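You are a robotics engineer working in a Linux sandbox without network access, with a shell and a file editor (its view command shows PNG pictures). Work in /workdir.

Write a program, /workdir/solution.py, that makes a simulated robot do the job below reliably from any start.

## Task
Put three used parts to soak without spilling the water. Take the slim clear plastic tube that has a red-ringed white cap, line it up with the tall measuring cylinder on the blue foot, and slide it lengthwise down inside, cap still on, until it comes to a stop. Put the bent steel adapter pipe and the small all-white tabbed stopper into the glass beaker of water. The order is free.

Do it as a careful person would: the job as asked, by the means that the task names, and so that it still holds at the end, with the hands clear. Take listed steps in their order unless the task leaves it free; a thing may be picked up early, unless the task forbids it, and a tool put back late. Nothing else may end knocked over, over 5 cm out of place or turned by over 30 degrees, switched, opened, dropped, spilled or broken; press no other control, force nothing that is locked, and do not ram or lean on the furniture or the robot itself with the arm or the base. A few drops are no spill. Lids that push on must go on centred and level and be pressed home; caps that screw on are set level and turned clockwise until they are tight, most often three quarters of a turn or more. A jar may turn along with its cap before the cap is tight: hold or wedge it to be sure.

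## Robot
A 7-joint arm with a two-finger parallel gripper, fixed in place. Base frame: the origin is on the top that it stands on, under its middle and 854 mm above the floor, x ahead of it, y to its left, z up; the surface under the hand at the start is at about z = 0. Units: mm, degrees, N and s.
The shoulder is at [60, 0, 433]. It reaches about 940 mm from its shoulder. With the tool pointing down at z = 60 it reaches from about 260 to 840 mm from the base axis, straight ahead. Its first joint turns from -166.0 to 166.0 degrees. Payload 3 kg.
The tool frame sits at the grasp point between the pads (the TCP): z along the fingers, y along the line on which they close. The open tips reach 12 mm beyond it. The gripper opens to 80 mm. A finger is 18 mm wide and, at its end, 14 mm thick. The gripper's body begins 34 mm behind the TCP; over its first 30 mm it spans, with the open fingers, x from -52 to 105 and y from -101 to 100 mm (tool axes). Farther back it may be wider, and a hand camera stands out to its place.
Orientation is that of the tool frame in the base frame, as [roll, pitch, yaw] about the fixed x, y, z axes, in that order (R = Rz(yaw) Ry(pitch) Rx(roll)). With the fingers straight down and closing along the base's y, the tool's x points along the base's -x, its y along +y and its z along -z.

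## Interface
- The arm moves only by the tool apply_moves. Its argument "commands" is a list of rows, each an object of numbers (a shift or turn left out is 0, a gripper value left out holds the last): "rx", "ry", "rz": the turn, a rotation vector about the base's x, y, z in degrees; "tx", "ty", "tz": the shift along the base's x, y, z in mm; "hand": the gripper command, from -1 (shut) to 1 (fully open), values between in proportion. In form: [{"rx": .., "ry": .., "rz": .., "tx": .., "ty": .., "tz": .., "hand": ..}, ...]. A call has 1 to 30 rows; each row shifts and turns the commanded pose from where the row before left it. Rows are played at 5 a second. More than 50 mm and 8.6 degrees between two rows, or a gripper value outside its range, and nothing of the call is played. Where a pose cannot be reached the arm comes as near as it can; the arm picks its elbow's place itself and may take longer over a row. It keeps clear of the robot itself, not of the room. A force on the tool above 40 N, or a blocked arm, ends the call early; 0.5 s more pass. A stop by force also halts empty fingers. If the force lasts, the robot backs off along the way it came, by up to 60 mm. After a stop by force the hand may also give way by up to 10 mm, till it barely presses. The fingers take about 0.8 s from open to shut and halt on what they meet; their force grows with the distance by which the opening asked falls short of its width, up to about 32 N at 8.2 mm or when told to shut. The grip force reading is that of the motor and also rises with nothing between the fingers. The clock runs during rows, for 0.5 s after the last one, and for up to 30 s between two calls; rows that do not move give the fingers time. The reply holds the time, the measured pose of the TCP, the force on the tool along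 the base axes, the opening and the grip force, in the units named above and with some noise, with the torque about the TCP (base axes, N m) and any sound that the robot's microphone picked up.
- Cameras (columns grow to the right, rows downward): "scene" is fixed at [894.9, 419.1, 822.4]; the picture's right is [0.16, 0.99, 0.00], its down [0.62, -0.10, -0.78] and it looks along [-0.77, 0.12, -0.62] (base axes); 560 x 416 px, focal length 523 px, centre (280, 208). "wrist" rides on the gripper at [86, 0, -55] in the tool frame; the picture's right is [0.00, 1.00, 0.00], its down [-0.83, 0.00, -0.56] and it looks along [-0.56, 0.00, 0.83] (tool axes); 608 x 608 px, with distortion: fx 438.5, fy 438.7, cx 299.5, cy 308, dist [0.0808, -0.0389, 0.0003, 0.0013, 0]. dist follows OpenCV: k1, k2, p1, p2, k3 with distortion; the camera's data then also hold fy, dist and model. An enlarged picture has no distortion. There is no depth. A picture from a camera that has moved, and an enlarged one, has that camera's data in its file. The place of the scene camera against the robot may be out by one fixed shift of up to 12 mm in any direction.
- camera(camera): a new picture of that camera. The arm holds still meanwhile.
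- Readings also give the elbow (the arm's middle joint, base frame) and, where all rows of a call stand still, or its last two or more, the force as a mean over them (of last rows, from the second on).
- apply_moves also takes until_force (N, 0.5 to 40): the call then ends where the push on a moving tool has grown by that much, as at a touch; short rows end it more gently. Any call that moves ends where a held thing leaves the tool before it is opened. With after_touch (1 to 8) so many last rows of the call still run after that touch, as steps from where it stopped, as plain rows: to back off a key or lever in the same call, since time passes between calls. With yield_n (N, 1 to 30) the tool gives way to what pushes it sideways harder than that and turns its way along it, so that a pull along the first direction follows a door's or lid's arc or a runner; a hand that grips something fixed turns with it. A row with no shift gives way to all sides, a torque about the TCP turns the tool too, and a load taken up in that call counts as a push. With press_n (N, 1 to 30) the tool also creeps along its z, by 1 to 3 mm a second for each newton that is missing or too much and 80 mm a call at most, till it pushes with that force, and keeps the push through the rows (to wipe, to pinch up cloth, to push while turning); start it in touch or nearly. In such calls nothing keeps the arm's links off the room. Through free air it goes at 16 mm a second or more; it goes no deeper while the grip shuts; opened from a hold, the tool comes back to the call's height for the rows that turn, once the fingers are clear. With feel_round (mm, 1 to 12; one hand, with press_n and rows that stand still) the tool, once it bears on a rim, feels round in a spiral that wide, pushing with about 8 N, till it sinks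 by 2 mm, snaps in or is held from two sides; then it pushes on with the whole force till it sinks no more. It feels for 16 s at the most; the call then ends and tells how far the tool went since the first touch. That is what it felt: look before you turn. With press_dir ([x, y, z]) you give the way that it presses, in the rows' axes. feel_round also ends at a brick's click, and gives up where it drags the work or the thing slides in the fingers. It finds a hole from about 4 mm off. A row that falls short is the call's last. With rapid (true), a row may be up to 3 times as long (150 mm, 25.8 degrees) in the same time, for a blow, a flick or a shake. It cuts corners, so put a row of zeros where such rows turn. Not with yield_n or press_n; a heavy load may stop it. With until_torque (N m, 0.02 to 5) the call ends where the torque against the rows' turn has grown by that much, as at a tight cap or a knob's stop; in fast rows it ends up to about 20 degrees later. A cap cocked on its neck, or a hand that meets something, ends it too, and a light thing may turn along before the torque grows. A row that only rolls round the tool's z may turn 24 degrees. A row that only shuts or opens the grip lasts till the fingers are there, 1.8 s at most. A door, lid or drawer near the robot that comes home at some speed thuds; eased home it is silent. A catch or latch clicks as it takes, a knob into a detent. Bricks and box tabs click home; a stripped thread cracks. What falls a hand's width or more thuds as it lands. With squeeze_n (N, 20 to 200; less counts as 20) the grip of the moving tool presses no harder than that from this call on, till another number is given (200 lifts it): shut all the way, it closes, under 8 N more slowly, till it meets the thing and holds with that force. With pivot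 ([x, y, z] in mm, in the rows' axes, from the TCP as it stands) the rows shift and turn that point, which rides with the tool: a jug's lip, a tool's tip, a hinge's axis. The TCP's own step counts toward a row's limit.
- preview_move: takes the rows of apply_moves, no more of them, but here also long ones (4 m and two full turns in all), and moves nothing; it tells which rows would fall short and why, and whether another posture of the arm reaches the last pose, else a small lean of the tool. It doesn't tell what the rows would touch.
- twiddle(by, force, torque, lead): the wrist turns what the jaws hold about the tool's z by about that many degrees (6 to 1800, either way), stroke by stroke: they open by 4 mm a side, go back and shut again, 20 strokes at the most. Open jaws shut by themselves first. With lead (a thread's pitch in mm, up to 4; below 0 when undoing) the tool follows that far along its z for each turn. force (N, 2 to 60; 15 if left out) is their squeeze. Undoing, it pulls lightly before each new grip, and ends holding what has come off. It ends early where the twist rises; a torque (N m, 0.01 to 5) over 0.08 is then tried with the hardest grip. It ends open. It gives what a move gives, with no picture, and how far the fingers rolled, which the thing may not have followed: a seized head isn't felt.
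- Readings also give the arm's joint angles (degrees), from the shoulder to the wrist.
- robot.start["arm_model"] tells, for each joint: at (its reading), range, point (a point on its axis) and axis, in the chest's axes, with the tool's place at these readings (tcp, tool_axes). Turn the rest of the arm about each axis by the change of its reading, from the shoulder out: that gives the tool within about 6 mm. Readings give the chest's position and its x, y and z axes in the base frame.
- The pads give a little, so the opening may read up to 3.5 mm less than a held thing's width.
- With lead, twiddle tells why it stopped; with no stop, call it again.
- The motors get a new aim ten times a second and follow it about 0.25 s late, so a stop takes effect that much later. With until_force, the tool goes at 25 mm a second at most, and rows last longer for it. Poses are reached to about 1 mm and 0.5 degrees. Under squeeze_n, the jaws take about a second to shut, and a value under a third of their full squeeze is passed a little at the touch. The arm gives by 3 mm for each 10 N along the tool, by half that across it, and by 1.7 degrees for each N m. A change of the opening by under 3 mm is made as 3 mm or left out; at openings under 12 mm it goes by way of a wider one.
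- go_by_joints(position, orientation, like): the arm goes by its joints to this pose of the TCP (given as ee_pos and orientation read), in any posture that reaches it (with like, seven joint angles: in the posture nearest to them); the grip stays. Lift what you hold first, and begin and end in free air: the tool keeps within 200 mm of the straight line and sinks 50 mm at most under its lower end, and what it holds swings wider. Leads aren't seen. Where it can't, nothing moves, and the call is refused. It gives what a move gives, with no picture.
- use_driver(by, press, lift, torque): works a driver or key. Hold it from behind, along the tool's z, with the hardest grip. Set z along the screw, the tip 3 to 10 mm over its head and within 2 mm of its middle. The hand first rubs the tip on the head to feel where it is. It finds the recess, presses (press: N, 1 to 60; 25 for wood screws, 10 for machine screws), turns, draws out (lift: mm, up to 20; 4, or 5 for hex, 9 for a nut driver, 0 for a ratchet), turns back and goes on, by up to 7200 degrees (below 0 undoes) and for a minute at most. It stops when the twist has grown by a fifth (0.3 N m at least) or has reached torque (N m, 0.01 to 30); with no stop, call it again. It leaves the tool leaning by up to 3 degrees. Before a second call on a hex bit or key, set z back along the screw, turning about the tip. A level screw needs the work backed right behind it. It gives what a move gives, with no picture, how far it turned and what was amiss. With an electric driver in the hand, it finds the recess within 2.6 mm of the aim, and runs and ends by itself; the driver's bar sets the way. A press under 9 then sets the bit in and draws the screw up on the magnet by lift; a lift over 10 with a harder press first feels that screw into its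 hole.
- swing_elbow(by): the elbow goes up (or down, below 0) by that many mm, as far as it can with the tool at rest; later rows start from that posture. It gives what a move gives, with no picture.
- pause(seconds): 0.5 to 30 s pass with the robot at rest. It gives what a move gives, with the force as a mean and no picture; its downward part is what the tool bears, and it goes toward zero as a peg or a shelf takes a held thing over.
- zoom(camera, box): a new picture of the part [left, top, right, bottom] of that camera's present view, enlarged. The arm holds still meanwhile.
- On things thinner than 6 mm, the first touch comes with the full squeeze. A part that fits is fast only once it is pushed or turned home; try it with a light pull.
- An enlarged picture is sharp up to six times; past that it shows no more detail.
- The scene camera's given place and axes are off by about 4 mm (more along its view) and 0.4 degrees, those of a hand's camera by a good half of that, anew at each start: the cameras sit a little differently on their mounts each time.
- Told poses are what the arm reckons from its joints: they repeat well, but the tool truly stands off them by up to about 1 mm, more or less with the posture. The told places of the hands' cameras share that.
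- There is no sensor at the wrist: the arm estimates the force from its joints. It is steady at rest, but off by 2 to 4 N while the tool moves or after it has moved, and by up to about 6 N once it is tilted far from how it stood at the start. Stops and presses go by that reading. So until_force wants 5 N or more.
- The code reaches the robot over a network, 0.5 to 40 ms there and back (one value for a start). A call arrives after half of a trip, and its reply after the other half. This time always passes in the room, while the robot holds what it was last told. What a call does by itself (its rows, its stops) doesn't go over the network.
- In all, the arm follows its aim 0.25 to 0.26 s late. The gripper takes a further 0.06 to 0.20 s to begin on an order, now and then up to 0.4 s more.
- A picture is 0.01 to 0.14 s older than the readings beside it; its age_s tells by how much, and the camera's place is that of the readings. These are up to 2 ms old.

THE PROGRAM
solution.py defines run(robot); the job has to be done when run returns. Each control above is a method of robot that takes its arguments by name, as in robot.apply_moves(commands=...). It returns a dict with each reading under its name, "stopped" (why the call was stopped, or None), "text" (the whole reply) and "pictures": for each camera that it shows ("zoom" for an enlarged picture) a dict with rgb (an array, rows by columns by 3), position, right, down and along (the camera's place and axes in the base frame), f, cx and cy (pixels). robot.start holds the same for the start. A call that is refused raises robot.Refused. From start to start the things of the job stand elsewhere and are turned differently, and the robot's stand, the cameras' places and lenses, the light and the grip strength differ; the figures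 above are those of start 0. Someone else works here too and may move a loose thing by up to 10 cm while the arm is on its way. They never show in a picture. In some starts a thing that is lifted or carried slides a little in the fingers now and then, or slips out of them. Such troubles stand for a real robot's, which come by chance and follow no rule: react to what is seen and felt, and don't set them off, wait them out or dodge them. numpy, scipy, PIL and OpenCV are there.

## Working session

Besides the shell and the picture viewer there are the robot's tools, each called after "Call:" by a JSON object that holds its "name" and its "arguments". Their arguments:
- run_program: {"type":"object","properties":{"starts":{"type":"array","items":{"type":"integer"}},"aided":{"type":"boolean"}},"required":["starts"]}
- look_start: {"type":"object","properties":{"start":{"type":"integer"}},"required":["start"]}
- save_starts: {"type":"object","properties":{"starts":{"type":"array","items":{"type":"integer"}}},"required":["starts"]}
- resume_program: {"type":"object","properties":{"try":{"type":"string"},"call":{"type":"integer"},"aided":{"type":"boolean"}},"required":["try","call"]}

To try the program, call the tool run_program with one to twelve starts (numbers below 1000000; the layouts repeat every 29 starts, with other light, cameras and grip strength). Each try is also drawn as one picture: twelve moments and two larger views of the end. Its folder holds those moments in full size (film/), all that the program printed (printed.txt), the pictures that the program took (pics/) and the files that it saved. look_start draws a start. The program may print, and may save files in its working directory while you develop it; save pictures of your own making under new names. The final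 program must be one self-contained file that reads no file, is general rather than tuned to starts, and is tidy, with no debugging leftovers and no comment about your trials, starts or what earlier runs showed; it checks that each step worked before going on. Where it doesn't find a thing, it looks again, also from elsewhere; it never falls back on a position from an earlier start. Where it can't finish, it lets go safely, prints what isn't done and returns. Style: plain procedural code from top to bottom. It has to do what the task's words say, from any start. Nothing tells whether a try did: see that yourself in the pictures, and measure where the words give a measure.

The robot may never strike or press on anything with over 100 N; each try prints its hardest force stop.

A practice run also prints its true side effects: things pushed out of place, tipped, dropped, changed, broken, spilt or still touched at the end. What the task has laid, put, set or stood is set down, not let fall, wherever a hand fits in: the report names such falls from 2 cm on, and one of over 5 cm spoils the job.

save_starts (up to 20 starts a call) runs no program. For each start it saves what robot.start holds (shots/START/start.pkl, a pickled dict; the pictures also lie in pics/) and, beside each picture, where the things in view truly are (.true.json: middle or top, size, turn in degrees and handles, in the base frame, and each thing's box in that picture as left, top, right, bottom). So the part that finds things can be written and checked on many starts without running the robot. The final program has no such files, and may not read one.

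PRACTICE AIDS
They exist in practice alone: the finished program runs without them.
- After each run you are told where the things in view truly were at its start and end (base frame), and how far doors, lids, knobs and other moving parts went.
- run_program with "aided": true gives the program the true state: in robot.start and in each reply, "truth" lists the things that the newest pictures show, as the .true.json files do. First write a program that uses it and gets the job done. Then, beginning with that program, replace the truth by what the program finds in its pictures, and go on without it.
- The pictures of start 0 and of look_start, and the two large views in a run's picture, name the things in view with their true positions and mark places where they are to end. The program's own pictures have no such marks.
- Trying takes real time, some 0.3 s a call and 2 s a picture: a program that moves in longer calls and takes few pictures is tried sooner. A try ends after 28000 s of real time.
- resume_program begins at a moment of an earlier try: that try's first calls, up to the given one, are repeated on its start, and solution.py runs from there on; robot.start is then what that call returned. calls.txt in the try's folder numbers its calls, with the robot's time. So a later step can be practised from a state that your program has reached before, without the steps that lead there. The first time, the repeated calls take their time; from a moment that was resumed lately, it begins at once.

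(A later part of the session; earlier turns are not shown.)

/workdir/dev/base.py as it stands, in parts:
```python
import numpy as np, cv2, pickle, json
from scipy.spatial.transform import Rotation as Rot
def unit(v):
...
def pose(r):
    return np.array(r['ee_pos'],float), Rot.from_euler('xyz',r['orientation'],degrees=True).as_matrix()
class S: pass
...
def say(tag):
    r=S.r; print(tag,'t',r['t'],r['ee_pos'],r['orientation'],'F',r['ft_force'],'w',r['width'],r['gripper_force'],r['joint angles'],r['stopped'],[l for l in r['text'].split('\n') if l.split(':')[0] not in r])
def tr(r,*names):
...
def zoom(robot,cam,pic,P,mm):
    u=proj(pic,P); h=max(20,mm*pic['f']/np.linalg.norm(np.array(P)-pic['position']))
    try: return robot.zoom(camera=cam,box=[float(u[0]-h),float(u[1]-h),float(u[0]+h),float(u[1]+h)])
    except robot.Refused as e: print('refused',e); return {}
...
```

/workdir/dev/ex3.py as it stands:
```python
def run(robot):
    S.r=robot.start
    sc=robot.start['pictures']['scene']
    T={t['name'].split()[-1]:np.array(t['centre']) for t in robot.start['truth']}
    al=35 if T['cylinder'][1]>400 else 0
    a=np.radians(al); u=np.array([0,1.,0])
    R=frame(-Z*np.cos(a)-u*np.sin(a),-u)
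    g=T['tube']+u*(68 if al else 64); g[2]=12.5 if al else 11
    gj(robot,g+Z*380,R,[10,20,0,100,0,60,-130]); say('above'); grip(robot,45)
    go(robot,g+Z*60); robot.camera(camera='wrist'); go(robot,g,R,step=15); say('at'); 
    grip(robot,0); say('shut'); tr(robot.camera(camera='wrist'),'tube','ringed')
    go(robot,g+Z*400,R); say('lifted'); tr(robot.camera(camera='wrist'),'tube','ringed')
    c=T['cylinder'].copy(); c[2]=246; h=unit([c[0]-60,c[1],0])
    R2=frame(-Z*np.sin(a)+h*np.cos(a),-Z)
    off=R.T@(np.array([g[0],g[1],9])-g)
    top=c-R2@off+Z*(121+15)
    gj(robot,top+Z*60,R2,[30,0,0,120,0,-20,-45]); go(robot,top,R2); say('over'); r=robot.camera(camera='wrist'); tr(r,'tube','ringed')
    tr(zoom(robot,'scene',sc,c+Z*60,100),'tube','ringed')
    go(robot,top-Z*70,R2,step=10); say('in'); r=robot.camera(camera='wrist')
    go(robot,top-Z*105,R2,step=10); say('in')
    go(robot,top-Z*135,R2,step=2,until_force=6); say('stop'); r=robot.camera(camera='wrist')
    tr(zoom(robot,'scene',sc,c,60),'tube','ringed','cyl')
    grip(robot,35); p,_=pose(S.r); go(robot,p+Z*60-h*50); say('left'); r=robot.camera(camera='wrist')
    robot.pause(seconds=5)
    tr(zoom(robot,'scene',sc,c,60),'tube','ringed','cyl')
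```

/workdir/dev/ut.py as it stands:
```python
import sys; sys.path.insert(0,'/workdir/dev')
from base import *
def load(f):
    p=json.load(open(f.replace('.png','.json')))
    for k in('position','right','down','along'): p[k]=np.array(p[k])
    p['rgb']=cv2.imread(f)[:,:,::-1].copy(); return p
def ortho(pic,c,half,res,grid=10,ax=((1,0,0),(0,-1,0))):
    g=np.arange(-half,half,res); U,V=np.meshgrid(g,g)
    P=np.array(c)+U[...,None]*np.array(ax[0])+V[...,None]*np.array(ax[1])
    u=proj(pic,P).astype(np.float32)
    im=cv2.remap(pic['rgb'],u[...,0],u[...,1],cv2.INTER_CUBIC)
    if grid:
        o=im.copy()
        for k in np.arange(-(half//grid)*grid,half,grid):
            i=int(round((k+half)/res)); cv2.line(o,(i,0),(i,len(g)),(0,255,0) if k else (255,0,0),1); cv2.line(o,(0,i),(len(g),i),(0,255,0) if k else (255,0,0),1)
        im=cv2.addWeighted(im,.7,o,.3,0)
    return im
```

Call:
{"name": "run_program", "arguments": {"starts": [17], "aided": true}}

```text
start 17: the program ran to its end; ended at 25 s after 16 calls; force stops 0; side effects: none; picture: runs/008_start17/film.png
truly, at the start (base frame, mm): plastic reservoir tube middle [610.0, 142.0, 9.0], turned 180.0 degrees; measuring cylinder middle [715.0, 203.0, 121.0], turned -91.0 degrees; white tabbed stopper middle [793.0, 443.0, 6.0], turned -140.0 degrees; lab beaker middle [283.0, 373.0, 44.0], turned 19.0 degrees; bent steel adapter middle [302.0, 255.0, 5.0], turned 180.0 degrees
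truly, at the end (base frame, mm): plastic reservoir tube middle [610.0, 142.0, 9.0], turned 180.0 degrees; measuring cylinder middle [715.0, 203.0, 121.0], turned -91.0 degrees; white tabbed stopper middle [793.0, 443.0, 6.0], turned -140.0 degrees; lab beaker middle [283.0, 373.0, 44.0], turned 19.0 degrees; bent steel adapter middle [302.0, 255.0, 5.0], turned 180.0 degrees; front carton flap middle [740.0, -47.0, 314.0], turned to 104.0 degrees (shut 0.0, open 180.0); back carton flap middle [740.0, -114.0, 314.0], turned to 104.0 degrees (shut 0.0, open 180.0); tall carton middle [740.0, -80.0, 150.0], turned 180.0 degrees; red-ringed cap middle [611.0, 201.0, 9.0], turned 180.0 degrees; narrow glass flask middle [518.0, -50.0, 21.0], turned -175.0 degrees; paper sachet middle [574.0, -27.0, 4.0], turned -90.0 degrees; wide glass flask middle [462.0, -39.0, 31.0], turned -172.0 degrees; small zip bag middle [449.0, 59.0, 6.0]; black flask cap middle [474.0, -111.0, 36.0], turned -172.0 degrees; narrow glass flask middle [414.0, -72.0, 21.0], turned -168.0 degrees
truly, parts that move: front carton flap turns from 0 (shut) to 180 (open) degrees: 104 at the start, 104 to 104 on the way, 104 at the end; back carton flap turns from 0 (shut) to 180 (open) degrees: 104 at the start, 104 to 104 on the way, 104 at the end
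856.4683298289552
a t 4.7 [658.0, 452.6, 399.7] [-179.9, -41.8, 36.9] F [0.2, 0.8, 1.5] w 80.0 0.2 [-2.6, 32.2, 41.6, 102.5, -56.9, 16.2, -140.2] None []
swing t 6.0 [658.0, 452.4, 400.0] [-179.8, -41.8, 36.9] F [-0.4, 0.0, 0.3] w 80.0 0.0 [15.6, 26.1, 20.9, 105.6, -32.3, 9.3, -155.8] None []
b t 8.1 [698.1, 484.0, 60.7] [-179.8, -42.1, 36.9] F [0.4, 0.7, 1.3] w 80.0 0.0 [35.4, 75.0, -5.4, 69.8, -40.7, -9.3, -138.4] None []
830 every row is in reach
840 every row is in reach
845 every row is in reach
850 would fall short: row 2 (row 2: joint 2 at its end (1 is at the shoulder); short by 6.0 mm and 0.0 degrees; no clear posture reaches the last pose from here)
860 would fall short: row 2 (row 2: joint 2 at its end (1 is at the shoulder); short by 14.0 mm and 0.0 degrees; no clear posture reaches the last pose from here)
830 t 11.2 [721.5, 499.7, 12.5] [179.6, -41.8, 37.4] F [0.3, 1.4, 2.7] w 80.0 0.1 [30.7, 91.5, 6.2, 46.4, -35.0, 0.6, -154.2] None []
829.0249332800552
840 t 12.3 [729.7, 507.2, 14.6] [-179.8, -42.4, 37.1] F [0.6, 0.0, 0.8] w 80.0 0.0 [30.0, 96.8, 11.6, 37.3, -33.4, 4.8, -160.8] None []
840.0892393073489
845 t 13.1 [733.6, 510.0, 14.1] [179.8, -41.8, 37.5] F [1.4, 0.1, 0.6] w 80.0 0.1 [35.8, 98.6, 2.5, 33.2, -5.9, 6.4, -177.3] None []
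844.8887264012936
850 t 14.2 [733.9, 511.1, 16.3] [-179.8, -42.0, 37.1] F [0.9, -0.9, 1.2] w 80.0 0.0 [35.8, 98.3, 2.8, 33.5, -5.9, 6.3, -177.3] None []
845.7921848775857
860 t 14.9 [733.8, 511.1, 16.2] [-179.8, -42.0, 37.1] F [0.7, -0.9, 1.0] w 80.0 0.1 [35.8, 98.3, 2.7, 33.5, -5.8, 6.3, -177.3] None []
845.7125102539278
```

```bash
cd /workdir; python3 - <<'E'
import sys,glob; sys.path.insert(0,'/workdir/dev')
from ut import *
d='runs/008_start17/'
z=sorted(glob.glob(d+'pics/*zoom.png'))
p,R=pickle.load(open(d+'pose.pkl','rb'))
a=ortho(load(z[-1]),p-R[:,2]*100-R[:,0]*53,175,.5,25,(R[:,1],R[:,2]))[:700,:700]
b=[ortho(pickle.load(open(f'shots/{i}/start.pkl','rb'))['pictures']['scene'],(0,0,100),350,1,50) for i in (4,12)]
cv2.imwrite('pics/a.png',np.hstack([a]+b)[:,:,::-1])
E
```

```text
(no output)
```

View /workdir/pics/a.png

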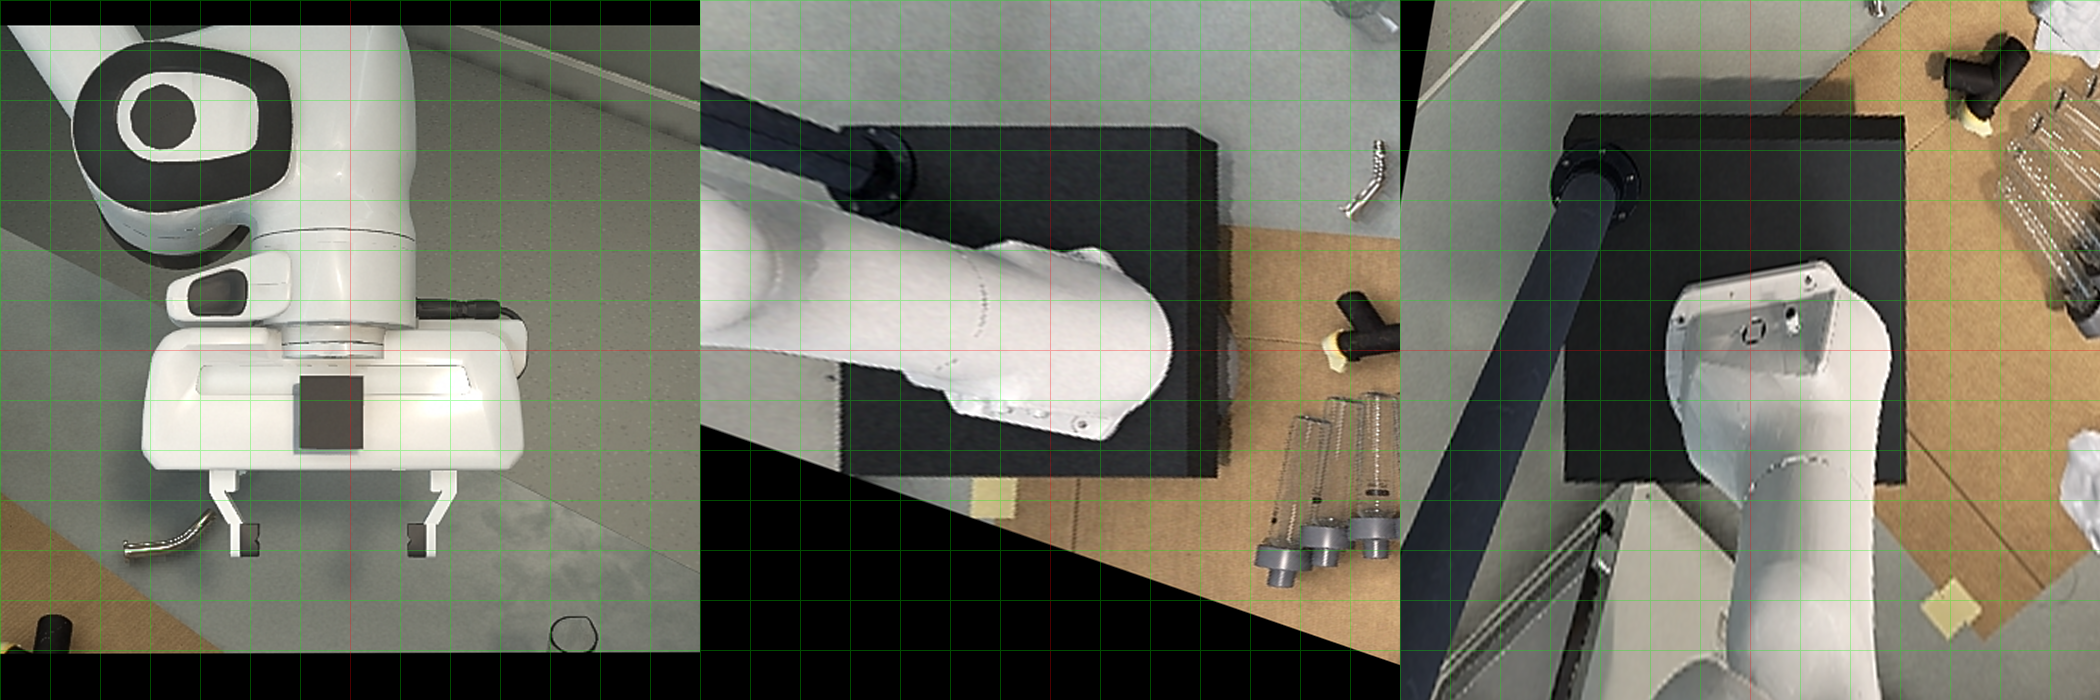

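```bash
cd /workdir; python3 - <<'E'
import sys,glob; sys.path.insert(0,'/workdir/dev')
from ut import *
for i in range(40):
    s=pickle.load(open(f'shots/{i}/start.pkl','rb')); c=s['pictures']['scene']
    T={t['name'].split()[-1]:t for t in json.load(open(f'shots/{i}/pics/000_scene.true.json'))['things']}
    aim=c['position']+c['along']*(-c['position'][2]/c['along'][2])
    az=lambda p:np.degrees(np.arctan2(p[1],p[0]-60))
    A=[az(T[n]['centre']) for n in('tube','cylinder','stopper','beaker','adapter')]
    y=np.radians(T['tube']['yaw']-90); u=np.array([np.cos(y),np.sin(y),0]); ring=np.array(T['tube']['centre'])+65*u
    d=np.array(T['cylinder']['centre'])-ring
    print(i,'aim',aim[:2].round(),round(az(aim)),'hand',round(az(s['ee_pos'])),'things',round(min(A)),round(max(A)),'cyl du,lat',round(d@u),round(d@np.cross(u,Z)),'f',round(s['pictures']['wrist']['f']),s['pictures']['wrist']['rgb'].shape[:2],c['rgb'].shape[:2], (pose(s)[1].T@(s['pictures']['wrist']['position']-pose(s)[0])).round(1),(pose(s)[1].T@s['pictures']['wrist']['along']).round(2))
ims=[pickle.load(open(f'shots/{i}/start.pkl','rb'))['pictures']['wrist']['rgb'] for i in range(20,40)]
cv2.imwrite('pics/a.png',cv2.resize(np.vstack([np.hstack(ims[r*5:r*5+5]) for r in range(4)]),None,fx=.62,fy=.62,interpolation=cv2.INTER_AREA)[:,:,::-1])
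E
```

```text
0 aim [-123.  582.] 107 hand 47 things 58 95 cyl du,lat 201 167 f 438 (608, 608) (416, 560) [ 84.7  -0.3 -54.2] [-0.56 -0.    0.83]
1 aim [-141.  349.] 120 hand 64 things 60 95 cyl du,lat 187 199 f 438 (608, 608) (416, 560) [ 85.5   0.8 -54.2] [-0.56  0.    0.83]
2 aim [-81. 341.] 112 hand 55 things 63 94 cyl du,lat 18 138 f 438 (608, 608) (416, 560) [ 85.5   0.7 -54. ] [-0.56  0.    0.83]
3 aim [ 37. 482.] 93 hand 35 things 58 89 cyl du,lat 238 180 f 438 (608, 608) (416, 560) [ 85.4  -0.2 -54. ] [-0.56 -0.    0.83]
4 aim [237. 357.] 64 hand 53 things 10 63 cyl du,lat 63 103 f 438 (608, 608) (416, 560) [ 85.9  -0.3 -54.2] [-0.56 -0.    0.83]
5 aim [611. -56.] -6 hand 25 things 16 63 cyl du,lat 7 -94 f 438 (608, 608) (416, 560) [ 86.2  -0.5 -54. ] [-0.56 -0.    0.83]
6 aim [-16. 571.] 98 hand 85 things 58 89 cyl du,lat 86 -11 f 438 (608, 608) (416, 560) [ 85.8   0.9 -54.3] [-0.56 -0.    0.83]
7 aim [-103.  508.] 108 hand 106 things 63 94 cyl du,lat 96 -58 f 438 (608, 608) (416, 560) [ 85.1   0.4 -54. ] [-0.56  0.    0.83]
8 aim [272.  14.] 4 hand 6 things 9 57 cyl du,lat 122 -114 f 438 (608, 608) (416, 560) [ 85.5  -0.6 -54.1] [-0.56  0.    0.83]
9 aim [289. 326.] 55 hand 67 things 58 94 cyl du,lat 125 35 f 438 (608, 608) (416, 560) [ 86.1   0.1 -54.3] [-0.56 -0.    0.83]
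10 aim [-46. 566.] 101 hand 104 things 53 98 cyl du,lat 52 -143 f 438 (608, 608) (416, 560) [ 85.2   0.6 -54.2] [-0.56  0.    0.83]
11 aim [ 416. -189.] -28 hand 6 things 4 57 cyl du,lat 43 101 f 438 (608, 608) (416, 560) [ 86.1  -0.5 -53.9] [-0.56  0.    0.83]
12 aim [258. 101.] 27 hand 42 things 53 82 cyl du,lat 91 17 f 438 (608, 608) (416, 560) [ 85.5  -0.8 -54. ] [-0.56  0.    0.83]
13 aim [81. -8.] -21 hand 74 things 14 61 cyl du,lat 17 124 f 438 (608, 608) (416, 560) [ 85.   -0.7 -54.4] [-0.56  0.    0.83]
14 aim [356.  -6.] -1 hand 74 things 9 56 cyl du,lat 256 -39 f 438 (608, 608) (416, 560) [ 86.    0.6 -54.3] [-0.56  0.    0.83]
15 aim [480. 406.] 44 hand 56 things 60 95 cyl du,lat 180 177 f 438 (608, 608) (416, 560) [ 86.4   0.2 -54.2] [-0.56 -0.    0.83]
16 aim [214. 306.] 63 hand 54 things 53 90 cyl du,lat 243 -69 f 438 (608, 608) (416, 560) [ 86.8  -0.5 -54.2] [-0.56  0.    0.83]
17 aim [382. 421.] 53 hand 31 things 14 59 cyl du,lat -4 105 f 438 (608, 608) (416, 560) [ 86.6  -0.4 -54. ] [-0.56 -0.    0.83]
18 aim [598.  60.] 6 hand 45 things 9 59 cyl du,lat 76 18 f 438 (608, 608) (416, 560) [ 85.1   0.2 -53.8] [-0.56  0.    0.83]
19 aim [607. 180.] 18 hand 110 things 53 96 cyl du,lat 117 83 f 438 (608, 608) (416, 560) [ 86.1  -0.6 -53.9] [-0.56 -0.    0.83]
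20 aim [411. 415.] 50 hand 70 things 58 89 cyl du,lat 204 100 f 438 (608, 608) (416, 560) [ 85.6   0.6 -54.2] [-0.56 -0.    0.83]
21 aim [576. 131.] 14 hand 60 things 60 95 cyl du,lat 125 173 f 438 (608, 608) (416, 560) [ 85.7   1.  -54.2] [-0.56 -0.    0.83]
22 aim [-41. 794.] 97 hand 109 things 58 97 cyl du,lat 160 228 f 438 (608, 608) (416, 560) [ 84.8  -0.6 -53.8] [-0.56 -0.    0.83]
23 aim [-181.  501.] 116 hand 109 things 60 96 cyl du,lat 112 265 f 438 (608, 608) (416, 560) [ 85.5  -0.9 -54.2] [-0.56 -0.    0.83]
24 aim [ 714. -118.] -10 hand 4 things 9 60 cyl du,lat 190 99 f 438 (608, 608) (416, 560) [ 86.2  -0.6 -54.4] [-0.56  0.    0.83]
25 aim [-92. 450.] 109 hand 38 things 58 89 cyl du,lat 170 238 f 438 (608, 608) (416, 560) [ 84.8  -0.8 -54.1] [-0.56 -0.    0.83]
26 aim [445. 208.] 28 hand 49 things 60 95 cyl du,lat 84 243 f 438 (608, 608) (416, 560) [ 85.5  -0.7 -53.9] [-0.56 -0.    0.83]
27 aim [434. 172.] 25 hand 33 things 53 94 cyl du,lat 131 235 f 438 (608, 608) (416, 560) [ 86.3  -0.4 -53.9] [-0.56  0.    0.83]
28 aim [326. 410.] 57 hand 108 things 58 96 cyl du,lat 222 124 f 438 (608, 608) (416, 560) [ 85.9  -0.9 -54. ] [-0.56  0.    0.83]
29 aim [395. 407.] 51 hand 59 things 58 95 cyl du,lat 201 167 f 438 (608, 608) (416, 560) [ 86.4  -0.3 -54.1] [-0.56 -0.    0.83]
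30 aim [ 21. 553.] 94 hand 80 things 60 95 cyl du,lat 187 199 f 438 (608, 608) (416, 560) [ 86.1  -0.6 -54.2] [-0.56  0.    0.83]
31 aim [-158.  640.] 109 hand 79 things 63 94 cyl du,lat 18 138 f 438 (608, 608) (416, 560) [ 85.6   1.  -54.2] [-0.56 -0.    0.83]
32 aim [528. 284.] 31 hand 25 things 58 89 cyl du,lat 238 180 f 438 (608, 608) (416, 560) [ 86.2   0.4 -54.1] [-0.56  0.    0.83]
33 aim [379.  40.] 7 hand 48 things 10 63 cyl du,lat 63 103 f 438 (608, 608) (416, 560) [ 85.4  -0.5 -54.2] [-0.56 -0.    0.83]
34 aim [135. 205.] 70 hand 5 things 16 63 cyl du,lat 7 -94 f 438 (608, 608) (416, 560) [ 84.9  -0.4 -54.3] [-0.56 -0.    0.83]
35 aim [151. 310.] 74 hand 30 things 58 89 cyl du,lat 86 -11 f 438 (608, 608) (416, 560) [ 84.7  -0.4 -54.3] [-0.56 -0.    0.83]
36 aim [-138.  427.] 115 hand 105 things 63 94 cyl du,lat 96 -58 f 438 (608, 608) (416, 560) [ 85.8  -0.9 -54.2] [-0.56 -0.    0.83]
37 aim [ 634. -102.] -10 hand 13 things 9 57 cyl du,lat 122 -114 f 438 (608, 608) (416, 560) [ 85.2  -0.6 -53.9] [-0.56  0.    0.83]
38 aim [507. 381.] 40 hand 62 things 58 94 cyl du,lat 125 35 f 438 (608, 608) (416, 560) [ 86.4   0.8 -54.3] [-0.56  0.    0.83]
39 aim [-92. 440.] 109 hand 67 things 53 98 cyl du,lat 52 -143 f 438 (608, 608) (416, 560) [ 85.8   0.6 -54.2] [-0.56  0.    0.83]
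```

View /workdir/pics/a.png

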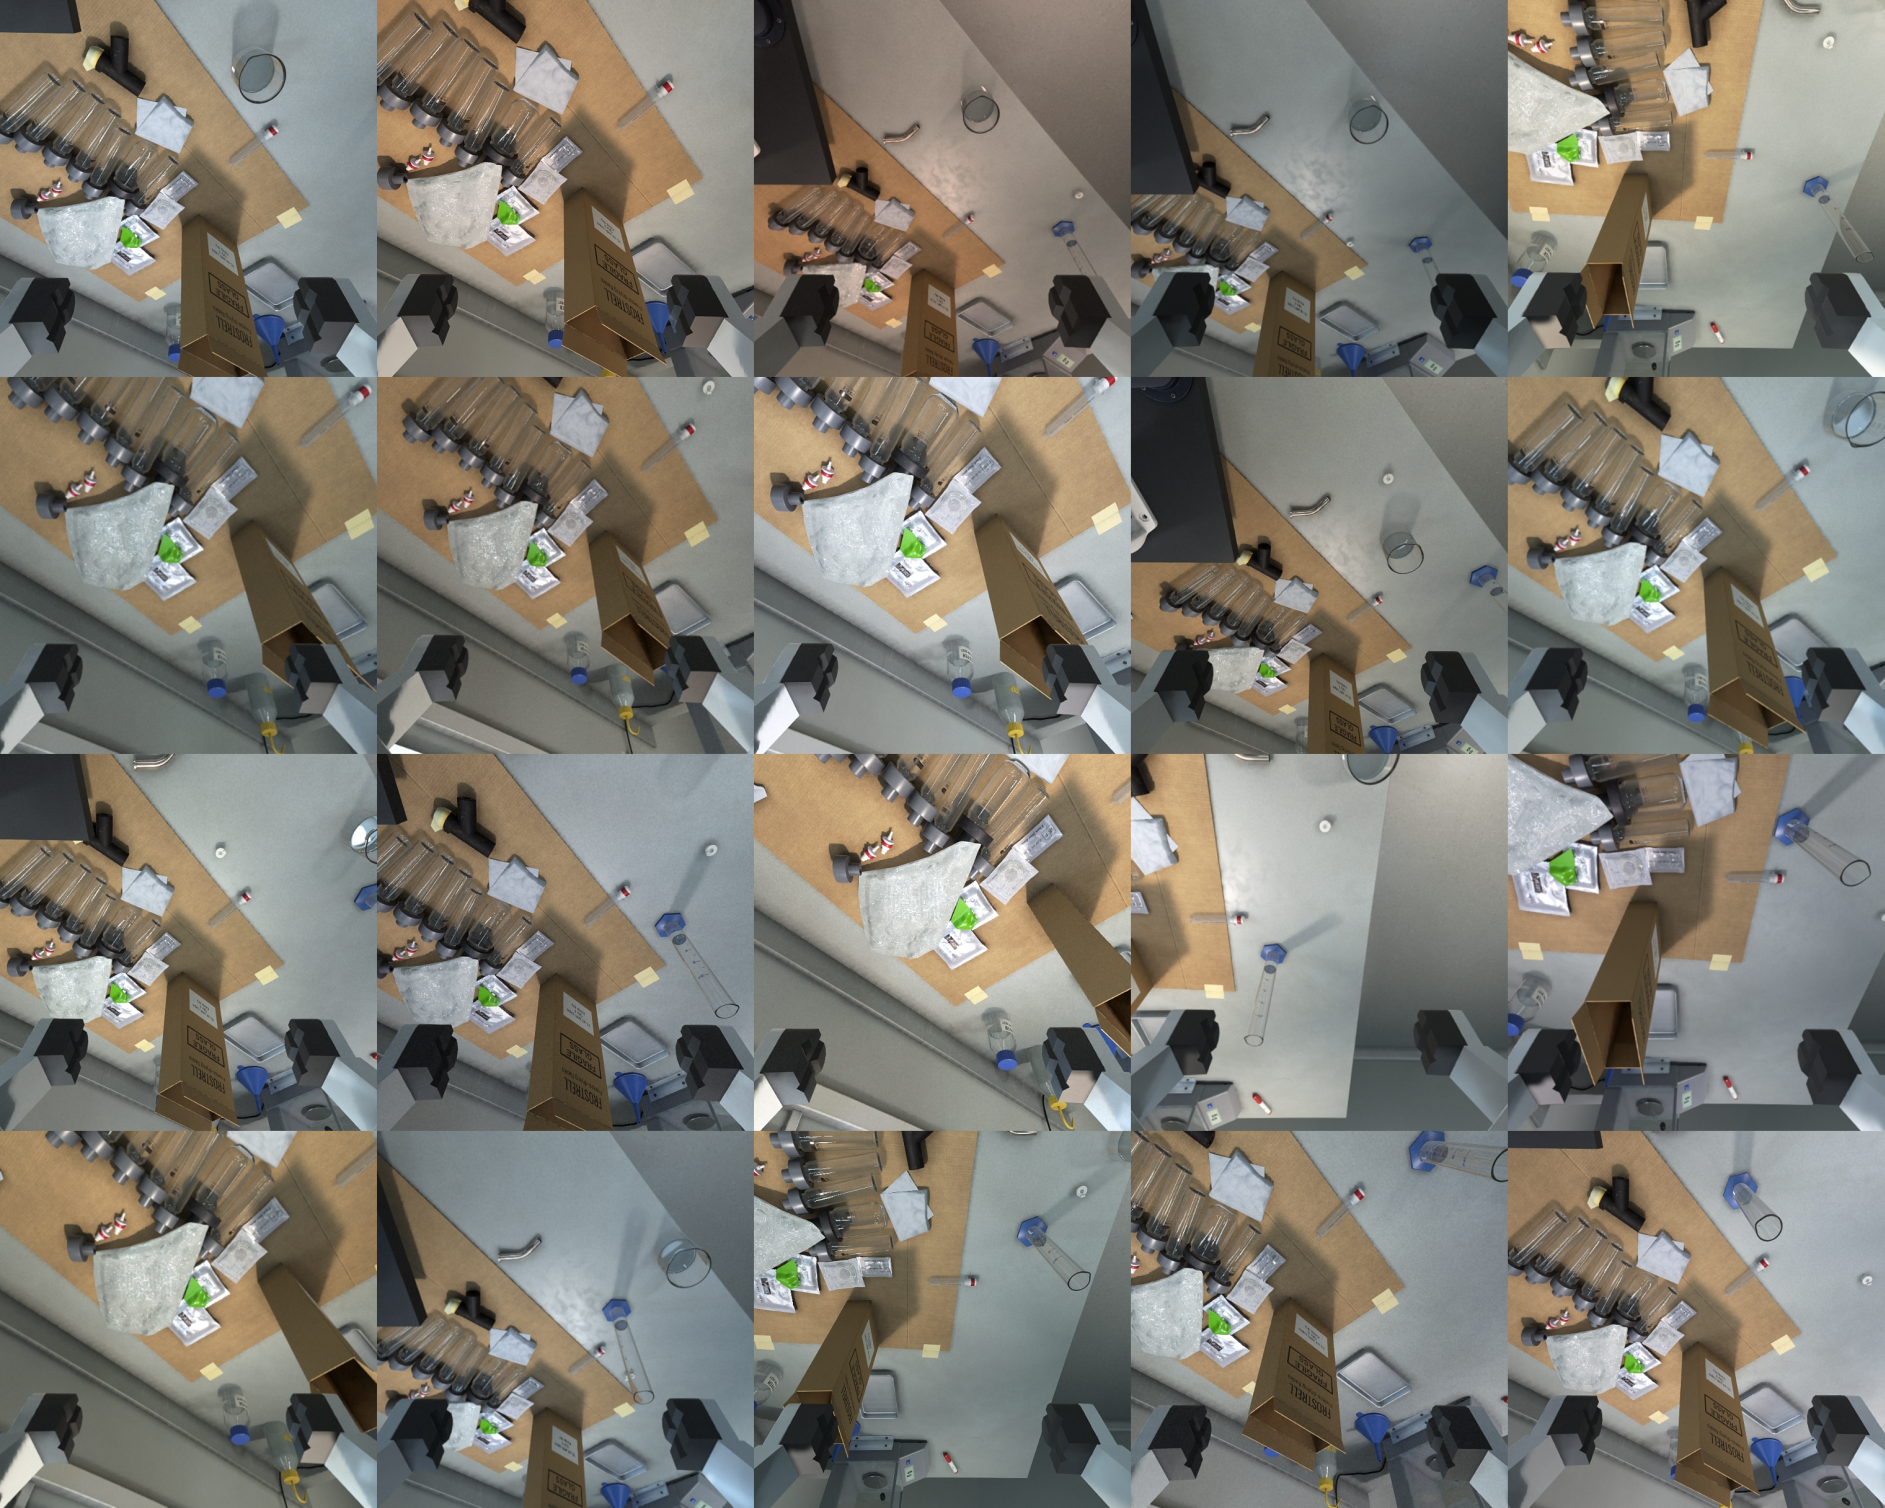

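```bash
cd /workdir; mkdir -p src; cat > src/a_head.py <<'E'
"""Hang the capped tube in the measuring cylinder; put the stopper and the adapter into the beaker.

Lengths are in mm and angles in degrees, in the base frame. A pose is (position, rotation matrix).
A thing is a dict: "at" is its reference point and "axes" is its rotation matrix.
"""
from itertools import combinations, product

import cv2
import numpy as np
from scipy.optimize import least_squares
from scipy.spatial import cKDTree
from scipy.spatial.transform import Rotation

UP = np.array([0.0, 0.0, 1.0])
SHOULDER = np.array([60.0, 0.0, 0.0])
BENCH = -4.0
TRAVEL = 400.0                      # height of the TCP at which the hand clears the glassware

# Vessels: radius and height of the rim. Their reference point is the middle of the rim.
RIMS = {"cylinder": (14.2, 245.0), "beaker": (34.3, 90.0)}
# Parts: height of the reference point as they lie, and a chain of balls (x, y, radius) round it.
# Tube: from the red ring, x to the tip. Adapter: from the bend, x to the plain end.
LEVELS = {"tube": 9.0, "adapter": 3.0, "stopper": 8.0}
BARREL = 9.0
TABS = 14.0                         # from the middle of the red ring to the underside of the tabs
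TIP = 117.0
LEG = 48.0
BEND = np.array([-np.sqrt(0.5), np.sqrt(0.5), 0.0])
SHAPES = {
    "tube": np.array([(x, 0, BARREL) for x in range(0, 100, 8)] + [(TIP - 3, 0, 3)]),
    "adapter": np.array([(s, 0, 6.4) for s in range(0, 44, 6)]
                        + [(*(s * BEND[:2]), 6.4) for s in range(6, 40, 6)]
                        + [(*(44 * BEND[:2]), 10.5)]),
    "stopper": np.array([(0.0, 0.0, 12.0)]),
}
# The hand without its fingers, as boxes (low corner, high corner) in the tool frame.
HAND = [((-22, -103, -112), (22, 103, -34)), ((-45, -45, -170), (45, 45, -100)),
        ((-30, -104, -160), (30, 104, -100)), ((-54, -17, -85), (0, 17, -45)),
        ((74, -15, -86), (112, 15, -48)), ((0, -8, -105), (80, 8, -68))]

state = {"things": {}, "posts": np.zeros((0, 4)), "held": None, "mount": np.zeros(6), "done": set()}


class Setback(Exception):
    """A step did not work out and has to be begun anew."""


# ---------------------------------------------------------------- geometry

def unit(v):
    return np.asarray(v, float) / np.linalg.norm(v)


def heading(angle):
    return np.array([np.cos(np.radians(angle)), np.sin(np.radians(angle)), 0.0])


def bearing(point):
    """The direction in which a point lies from the shoulder."""
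    return np.degrees(np.arctan2(point[1], point[0] - SHOULDER[0]))


def turn(axis, angle):
    return Rotation.from_rotvec(unit(axis) * angle, degrees=True).as_matrix()


def frame(z, x):
    """The rotation matrix with this z axis and with its x axis as near to x as can be."""
    z = unit(z)
    x = unit(x - z * (x @ z))
    return np.column_stack([x, np.cross(z, x), z])


def turn_between(R0, R1):
    return Rotation.from_matrix(R1 @ R0.T).as_rotvec(degrees=True)


def at_height(point, z):
    return np.array([point[0], point[1], z])


def balls_of(name, thing):
    """A part as rows of x, y, z and radius."""
    shape = SHAPES[name]
    return np.column_stack([thing["at"] + shape[:, :2] @ thing["axes"][:, :2].T, shape[:, 2]])


E
cat > src/b_arm.py <<'E'
# ---------------------------------------------------------------- the arm and what is in its way

def learn_arm(start):
    model = start["arm_model"]
    chest = np.array(start["chest axes"])
    state["arm"] = {"at": np.array(model["at"]), "range": np.array(model["range"]).T,
                    "point": np.array(model["point"]) @ chest + start["chest position"],
                    "axis": np.array([unit(a @ chest) for a in np.array(model["axis"])]),
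                    "tool": tool_pose()}


def forward(joints):
    """For rows of joint angles: the tool's positions and rotations, the joints' points and axes."""
    arm = state["arm"]
    R = np.tile(np.eye(3), (len(joints), 1, 1))
    shift = np.zeros((len(joints), 3))
    points, axes = [], []
    for j in range(7):
        points.append(R @ arm["point"][j] + shift)
        axes.append(R @ arm["axis"][j])
        change = (joints[:, j, None] - arm["at"][j]) * arm["axis"][j]
        R = R @ Rotation.from_rotvec(change, degrees=True).as_matrix()
        shift = points[-1] - R @ arm["point"][j]
    return R @ arm["tool"][0] + shift, R @ arm["tool"][1], np.stack(points, 1), np.stack(axes, 1)


def solve_joints(joints, positions, rotations):
    """Follow to nearby poses with the least joint motion, as the arm does; also give the miss."""
    low, high = state["arm"]["range"]
    for _ in range(12):
        p, R, points, axes = forward(joints)
        twist = Rotation.from_matrix(rotations @ R.transpose(0, 2, 1)).as_rotvec()
        error = np.column_stack([(positions - p) / 300, twist])
        miss = 300 * np.linalg.norm(error, axis=1)
        if miss.max() < 0.3:
            break
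        jacobian = np.concatenate([np.cross(axes, p[:, None] - points) / 300, axes], 2)
        for _ in range(2):
            normal = jacobian.transpose(0, 2, 1) @ jacobian + 1e-4 * np.eye(6)
            step = np.degrees(jacobian @ np.linalg.solve(normal, error[..., None]))[..., 0]
            jacobian[((joints <= low) & (step < 0)) | ((joints >= high) & (step > 0))] = 0
        step /= np.maximum(1, np.abs(step).max(1, keepdims=True) / 10)
        joints = np.clip(joints + step, low, high)
    return joints, miss


def obstacles(target):
    """All that stands about, as balls with a margin; the target gets no margin or is left out."""
    balls = [state["posts"]]
    balls.append([(x, 200, 85, 25) for x in range(-180, 140, 30)])      # edges of the robot's plate
    balls.append([(135, y, 85, 25) for y in range(-115, 210, 30)])
    balls.append([(-160, 170, z, 50) for z in range(100, 1000, 50)])    # the robot's post
    for name, thing in state["things"].items():
        if name in RIMS:
            radius, top = RIMS[name]
            if name == "cylinder" and "tube" in state["done"]:
                top += 25
            margin = 1.5 if name == target else 12
            for z in np.arange(top, 0, -20):
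                balls.append([(*at_height(thing["at"] + radius * heading(a), z), margin)
                              for a in range(0, 360, 10 if z == top else 40)])
        elif name != target and not (state["held"] and state["held"]["name"] == name):
            balls.append(balls_of(name, thing))
    if "cylinder" in state["things"]:
        foot = at_height(state["things"]["cylinder"]["at"], BENCH)
        balls.append([(*(foot + 25 * heading(a)), 11) for a in range(0, 360, 30)])
    return np.vstack(balls)


def hand_gap(positions, rotations, opening, balls):
    """The least room, for each pose, between the hand with its load and the balls or the bench."""
    half = opening / 2
    fingers = [((-x, -half - y, z0), (x, half + y, z1)) for x, y, z0, z1 in
               ((9, 15, -6, 12), (10, 19.5, -12, -6), (11, 23, -18, -12), (11, 26.5, -34, -18))]
    near = cKDTree(positions).query(balls[:, :3])[0] < 280
    gap = np.full(len(positions), 60.0)
    local = (balls[near, :3] - positions[:, None]) @ rotations
    for low, high in HAND + fingers:
        outside = np.maximum(np.maximum(low - local, local - high), 0)
        gap = np.minimum(gap, (np.linalg.norm(outside, axis=2) - balls[near, 3]).min(1, initial=60))
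    for low, high in HAND:
        lowest = positions[:, 2] + np.minimum(rotations[:, 2] * low, rotations[:, 2] * high).sum(1)
        gap = np.minimum(gap, 4 * (lowest - BENCH - 10))
    if state["held"]:
        for ball in balls_of(state["held"]["name"], state["held"]):
            apart = np.linalg.norm(local - ball[:3], axis=2) - ball[3] - balls[near, 3]
            gap = np.minimum(gap, apart.min(1, initial=60))
    return gap


def arm_gap(joints, opening, balls):
    """The least room that the hand, the wrist and the forearm have in any of these postures."""
    p, R, points, axes = forward(joints)
    elbow, wrist, side = points[:, 3], points[:, 5], axes[:, 5]
    links = [(p - 185 * R[:, :, 2], 50), (p - 215 * R[:, :, 2], 52), (wrist - 15 * side, 56)]
    links += [(wrist + share * (elbow - wrist) + offset * side, radius) for share, offset, radius in
              ((0, 75, 56), (0.15, 75, 50), (0.3, 65, 48), (0.45, 35, 62), (0.65, 0, 62), (1, 0, 75))]
    gap = hand_gap(p, R, opening, balls).min()
    for centre, radius in links:
        apart = np.linalg.norm(centre[:, None] - balls[:, :3], axis=2) - balls[:, 3] - radius
        gap = min(gap, apart.min(), centre[:, 2].min() - radius - 40)
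    return gap


def routes_to(pose, height):
    """Up, across and down to a pose: directly, and by way of the wrist's middle position."""
    p0, R0 = tool_pose()
    p1, R1 = pose
    first, last = at_height(p0, max(p0[2], height)), at_height(p1, max(p1[2], height))
    middle = (first + last) / 2
    halfway = Rotation.from_rotvec(turn_between(R0, R1) / 2, degrees=True).as_matrix() @ R0
    outward = heading(bearing(middle))
    return [[(first, R0), (middle, R), (last, R1), pose]
            for R in (halfway, frame(0.3 * outward - UP, -outward))]


def follow(routes):
    """The joint angles along each route, and whether the arm can keep to it."""
    joints = np.tile(state["reading"]["joint angles"], (len(routes), 1))
    alive = np.ones(len(routes), bool)
    p0, R0 = (np.array([part] * len(routes)) for part in tool_pose())
    track = []
    for leg in zip(*routes):
        p1, R1 = (np.array(part) for part in zip(*leg))
        twist = Rotation.from_matrix(R1 @ R0.transpose(0, 2, 1)).as_rotvec(degrees=True)
        length = max(np.linalg.norm(p1 - p0, axis=1).max() / 35, np.linalg.norm(twist, axis=1).max() / 10)
        for share in np.linspace(0, 1, int(length) + 2)[1:]:
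            if alive.any():
                R = Rotation.from_rotvec(share * twist, degrees=True).as_matrix() @ R0
                joints[alive], miss = solve_joints(joints[alive], (p0 + share * (p1 - p0))[alive], R[alive])
                alive[alive] = miss < 1.0
            track.append(joints.copy())
        p0, R0 = p1, R1
    return np.stack(track, 1), alive


def rank(options, opening, target, heights=(TRAVEL,)):
    """Those options, best first, whose "poses" the arm can go through in turn, each with its "route"."""
    if not options:
        return []
    balls = obstacles(target)
    room = np.min([hand_gap(*map(np.array, zip(*poses)), opening, balls)
                   for poses in zip(*(option["poses"] for option in options))], axis=0)
    options = sorted((option for option, gap in zip(options, room) if gap > 0), key=lambda o: o["cost"])
    low, high = state["arm"]["range"]
    for begin in range(0, len(options), 60):
        plans = [dict(option, route=route, cost=option["cost"] + (height - heights[0]) / 15)
                 for option in options[begin:begin + 60] for height in heights
                 for route in routes_to(option["poses"][0], height)]
        tracks, alive = follow([plan["route"] + plan["poses"][1:] for plan in plans])
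        for plan, track in zip(plans, tracks):
            spare = np.minimum(track - low, high - track)[len(track) // 4:].min()
            plan["cost"] += np.abs(np.diff(track, axis=0)).sum() / 60 + 1.5 * max(0, 15 - spare)
        ranked = []
        for i in sorted(np.flatnonzero(alive), key=lambda i: plans[i]["cost"]):
            gap = arm_gap(tracks[i], opening, balls)
            if gap > 0:
                ranked.append(dict(plans[i], cost=plans[i]["cost"] + max(0, 25 - gap), gap=gap))
            if len(ranked) == 16:
                break
        if ranked:
            return sorted(ranked, key=lambda plan: plan["cost"])
    return []


# ---------------------------------------------------------------- moving

def call(control, **arguments):
    reply = getattr(state["robot"], control)(**arguments)
    if "ee_pos" in reply:
        state["reading"] = reply
    return reply


def tool_pose():
    reading = state["reading"]
    return (np.array(reading["ee_pos"], float),
            Rotation.from_euler("xyz", reading["orientation"], degrees=True).as_matrix())


def row_between(pose0, pose1, parts=1):
    change = np.concatenate([pose1[0] - pose0[0], turn_between(pose0[1], pose1[1])]) / parts
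    return dict(zip(("tx", "ty", "tz", "rx", "ry", "rz"), change.tolist()))


def slide_to(pose, step, **options):
    """Go straight to a pose by so many mm a row. True if something stopped the move."""
    now = tool_pose()
    length = max(np.linalg.norm(pose[0] - now[0]), 5.5 * np.linalg.norm(turn_between(now[1], pose[1])))
    count = int(length / step) + 1
    for done in range(0, count, 30):
        rows = [row_between(now, pose, count)] * min(30, count - done)
        if call("apply_moves", commands=rows, **options)["stopped"]:
            return True
    return False


def check_load():
    if state["held"] and state["reading"]["width"] < 4:
        name, state["held"] = state["held"]["name"], None
        raise Setback(f"the {name} slipped out of the fingers")


def move_to(pose, step=40):
    """A move through free air, which must end at its pose with the load still in hand."""
    stopped = slide_to(pose, min(step, 28) if state["held"] else step)
    if stopped and state["held"]:
        call("pause", seconds=1)
    check_load()
    if stopped or np.linalg.norm(tool_pose()[0] - pose[0]) > 6:
        raise Setback(f"a move fell short ({state['reading']['stopped']})")


def settle_at(pose):
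    move_to(pose, 10)
    if np.linalg.norm(tool_pose()[0] - pose[0]) > 0.7:
        move_to(pose, 1)


def first_in_reach(plans):
    """The best plan that the arm's own preview agrees with, or None."""
    for plan in plans[:8]:
        poses = [tool_pose()] + plan["route"] + plan["poses"][1:]
        rows = [row_between(a, b) for a, b in zip(poses, poses[1:])]
        if "fall short" not in call("preview_move", commands=rows)["text"]:
            return plan
    return None


def travel(plan):
    for pose in plan["route"]:
        now = tool_pose()
        if np.linalg.norm(pose[0] - now[0]) > 2 or np.linalg.norm(turn_between(now[1], pose[1])) > 1:
            move_to(pose)


def set_opening(width):
    call("apply_moves", commands=[{"hand": width / 40 - 1}] * 2)


def rise(height=TRAVEL):
    """Lift the hand straight up and bring the elbow back to the top."""
    p, R = tool_pose()
    if p[2] < height - 5:
        move_to((at_height(p, height), R))
    if abs(state["reading"]["joint angles"][2]) > 30:
        call("swing_elbow", by=150)


E
cat > src/c_cam.py <<'E'
# ---------------------------------------------------------------- pictures

def camera_axes(picture):
    return np.column_stack([picture["right"], picture["down"], picture["along"]])


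def learn_camera(start):
    p, R = tool_pose()
    picture = start["pictures"]["wrist"]
    state["camera"] = R.T @ (picture["position"] - p), R.T @ camera_axes(picture)


def camera_pose(picture, mount=None):
    """Where the wrist camera truly was, given how it sits on its mount (a shift and a turn)."""
    mount = state["mount"] if mount is None else mount
    axes = camera_axes(picture)
    return (picture["position"] + axes @ mount[:3],
            axes @ Rotation.from_rotvec(mount[3:], degrees=True).as_matrix())


def take_picture():
    """A picture from the wrist, freed of its distortion."""
    picture = dict(call("camera", camera="wrist")["pictures"]["wrist"])
    if "dist" in picture:
        f, cx, cy = picture["f"], picture["cx"], picture["cy"]
        lens = np.array([[f, 0, cx], [0, picture.get("fy", f), cy], [0, 0, 1]])
        ideal = np.array([[f, 0, cx], [0, f, cy], [0, 0, 1]])
        picture["rgb"] = cv2.undistort(picture["rgb"], lens, np.array(picture["dist"], float), None, ideal)
    return picture


def project(picture, points):
    """The pixels at which points of the base frame show."""
    position, axes = camera_pose(picture)
    local = (points - position) @ axes
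    return picture["f"] * local[..., :2] / np.maximum(local[..., 2:], 1) + (picture["cx"], picture["cy"])


def enlarge(picture, point, reach):
    """An enlarged picture of all within reach of a point, or None if that is out of view."""
    centre = project(picture, point)
    size = np.array(picture["rgb"].shape[1::-1])
    half = min(reach * picture["f"] / np.linalg.norm(point - picture["position"]), size.min() / 2)
    if (centre < 0).any() or (centre > size).any():
        return None
    centre = np.clip(centre, half, size - half)
    return call("zoom", camera="wrist", box=[*(centre - half).tolist(), *(centre + half).tolist()])["pictures"]["zoom"]


def viewpoint(point, height, lean, side, spin, aside=0):
    """The tool's pose for a look at a point: the line of sight leans towards the heading side,
    the picture's lower edge lies towards the heading spin, and the point is aside of its middle."""
    sight = unit(np.tan(np.radians(lean)) * heading(side) - UP)
    axes = frame(sight, heading(spin + 90))
    axes = turn(axes[:, 1], aside) @ axes
    R = axes @ state["camera"][1].T
    return point + sight * (height - point[2]) / sight[2] - R @ state["camera"][0], R


def go_and_look(point, height=450):
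    """Take a picture of a point from above it. A part in hand is kept out of the line of sight."""
    outward = bearing(point)
    asides = (-17, 17) if state["held"] else (0,)
    options = [{"cost": lean / 2, "poses": [viewpoint(point, height, lean, outward, outward + spin, aside)]}
               for lean, spin, aside in product((0, 12, 24, 36), range(-135, 136, 45), asides)]
    plan = first_in_reach(rank(options, state["reading"]["width"], None, (TRAVEL - 60,)))
    if not plan:
        raise Setback("there is no way to a place to look from")
    travel(plan)
    call("pause", seconds=0.5)
    return take_picture()


def sweep(bearings, height, reach):
    """Pictures of the bench round the robot, with the hand turned this way and that."""
    pictures = []
    if abs(bearings[0] - bearing(tool_pose()[0])) > abs(bearings[-1] - bearing(tool_pose()[0])):
        bearings = bearings[::-1]
    for i, side in enumerate(bearings):
        point = SHOULDER + reach * heading(side)
        options = [{"cost": abs(spin - 60 * (-1) ** i) / 2 + abs(lean - 12),
                    "poses": [viewpoint(point, height, lean, side, side + spin)]}
                   for spin, lean in product(range(-90, 91, 30), (12, 22))]
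        plan = first_in_reach(rank(options, 80, None))
        if plan:
            travel(plan)
            call("pause", seconds=0.5)
            pictures.append(take_picture())
    return pictures


E
cat > src/e_job.py <<'E'
# ---------------------------------------------------------------- picking up

def grasp_on(point, way, lean, flip=1, floor=BENCH):
    """The pose with the fingertips astride a point, just off the floor and leaning towards way."""
    R = frame(way * np.sin(np.radians(lean)) - UP * np.cos(np.radians(lean)), flip * way)
    return at_height(point, floor + 1.5 + 12 * abs(R[2, 2]) + 9 * abs(R[2, 0])), R


def option_for(pose, cost, **notes):
    """Come down on a grasp from above; the way in slants where the reach is short."""
    p, R = pose
    inward = max(0.0, np.linalg.norm((p - SHOULDER)[:2]) - 800) / 3 * heading(bearing(p))
    return {"cost": cost, "poses": [(p + 70 * UP - inward, R), pose], **notes}


def working_grasps(name, thing):
    """Grasps from which a part can go into its vessel: the long parts are taken by one end."""
    at, axes = thing["at"], thing["axes"]
    if name == "stopper":
        return [option_for(grasp_on(at - heading(side) * 5 * np.sin(np.radians(lean)), heading(side), lean, flip),
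                           lean / 4, release=25)
                for side, lean, flip in product(bearing(at) + np.arange(0, 360, 20), (0, 20, 40), (1, -1))]
    if name == "tube":
        ends = [(at + (TABS - 4.5) * axes[:, 0], axes[:, 0], 0, 34, True)]
    else:
        ends = [(at + (LEG - 11) * axes[:, 0], -axes[:, 0], 0, 19, False),
                (at + (LEG - 20) * axes @ BEND, -axes @ BEND, 15, 28, False)]
    options = []
    for (point, way, cost, release, by_front), lean in product(ends, (30, 15, 0)):
        way = unit(way * (1, 1, 0))
        front = 12 * np.sin(np.radians(lean)) + 9 * np.cos(np.radians(lean)) if by_front else 0
        options.append(option_for(grasp_on(point - front * way, way, lean), cost + (30 - lean) / 2, release=release))
    return options


def shifting_grasps(name, thing):
    """Any grasps that will do to move a part a little way over the bench."""
    at, axes = thing["at"], thing["axes"]
    if name == "stopper":
        way = heading(bearing(at))
        return [(grasp_on(at - short * way, way, lean, flip), 3 * short)
                for short, lean, flip in product(range(4, 18), (38, 42), (1, -1))]
    way = unit(axes[:, 0] * (1, 1, 0))
    spots = (35, 55, 75, 90) if name == "tube" else (14, 25, 36)
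    return [(grasp_on(at + spot * way, way, lean, flip), abs(lean) / 3 + abs(spot - spots[1]) / 5)
            for spot, lean, flip in product(spots, (-30, -15, 0, 15, 30), (1, -1))]


def touch_down(pose):
    """Lower the hand to a pose; where it meets a mat just short of that, stay just above the mat."""
    move_to((pose[0] + 0.25 * (tool_pose()[0] - pose[0]), pose[1]), 15)
    if slide_to(pose, 2.5, until_force=7):
        p = tool_pose()[0]
        if p[2] > pose[0][2] + 6:
            check_load()
            raise Setback("the hand met something on its way down")
        pose = (at_height(pose[0], p[2] + 1.5), pose[1])
    settle_at(pose)


def grab(name, plan):
    """Go to a planned grasp, make sure that the part is still there, and shut the fingers on it."""
    set_opening(OPENING)
    travel(plan)
    thing = state["things"][name]
    seen = confirm(name)
    if seen is None or np.abs(balls_of(name, seen) - balls_of(name, thing)).max() > 6:
        raise Setback(f"the {name} is no longer where it was")
    p, R = plan["poses"][1]
    touch_down((p, R))
    set_opening(0)
    p, R = tool_pose()
    least, most = WIDTHS[name]
    if not least < state["reading"]["width"] < most:
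        set_opening(OPENING)
        raise Setback(f"the fingers missed the {name}")
    state["held"] = {"name": name, "at": R.T @ (thing["at"] - p), "axes": R.T @ thing["axes"]}
    anchor = (balls_of(name, state["held"])[:, :3] ** 2).sum(1).argmin()
    state["held"]["at"][1] -= balls_of(name, state["held"])[anchor, 1]


def let_go(opening):
    state["held"] = None
    set_opening(opening)


def shift(name):
    """Move a part to a bare spot nearby at which there is room for a working grasp."""
    thing = state["things"][name]
    middle = balls_of(name, thing)[:, :3].mean(0)
    options = []
    for side, far, angle in product(range(0, 360, 30), (40, 70, 100, 130), (0,) if name == "stopper" else (0, -40, 40, -90, 90)):
        spin = turn(UP, angle)
        offset = middle + far * heading(side) - spin @ middle
        moved = {"at": spin @ thing["at"] + offset, "axes": spin @ thing["axes"]}
        cost = far / 10 + abs(angle) / 8 + clutter(name, moved)
        best = min(working_grasps(name, moved), key=lambda option: option["cost"] + (name != "tube") * reach_cost(option))
        options.append(dict(best, cost=cost, spin=spin, offset=offset))
    for spot in rank(options, OPENING, name)[:6]:
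        carries = []
        for (p, R), cost in shifting_grasps(name, thing):
            option = option_for((p, R), cost)
            end = (spot["spin"] @ p + spot["offset"], spot["spin"] @ R)
            lifted = option["poses"][0][0] + 0.6 * (p - option["poses"][0][0])
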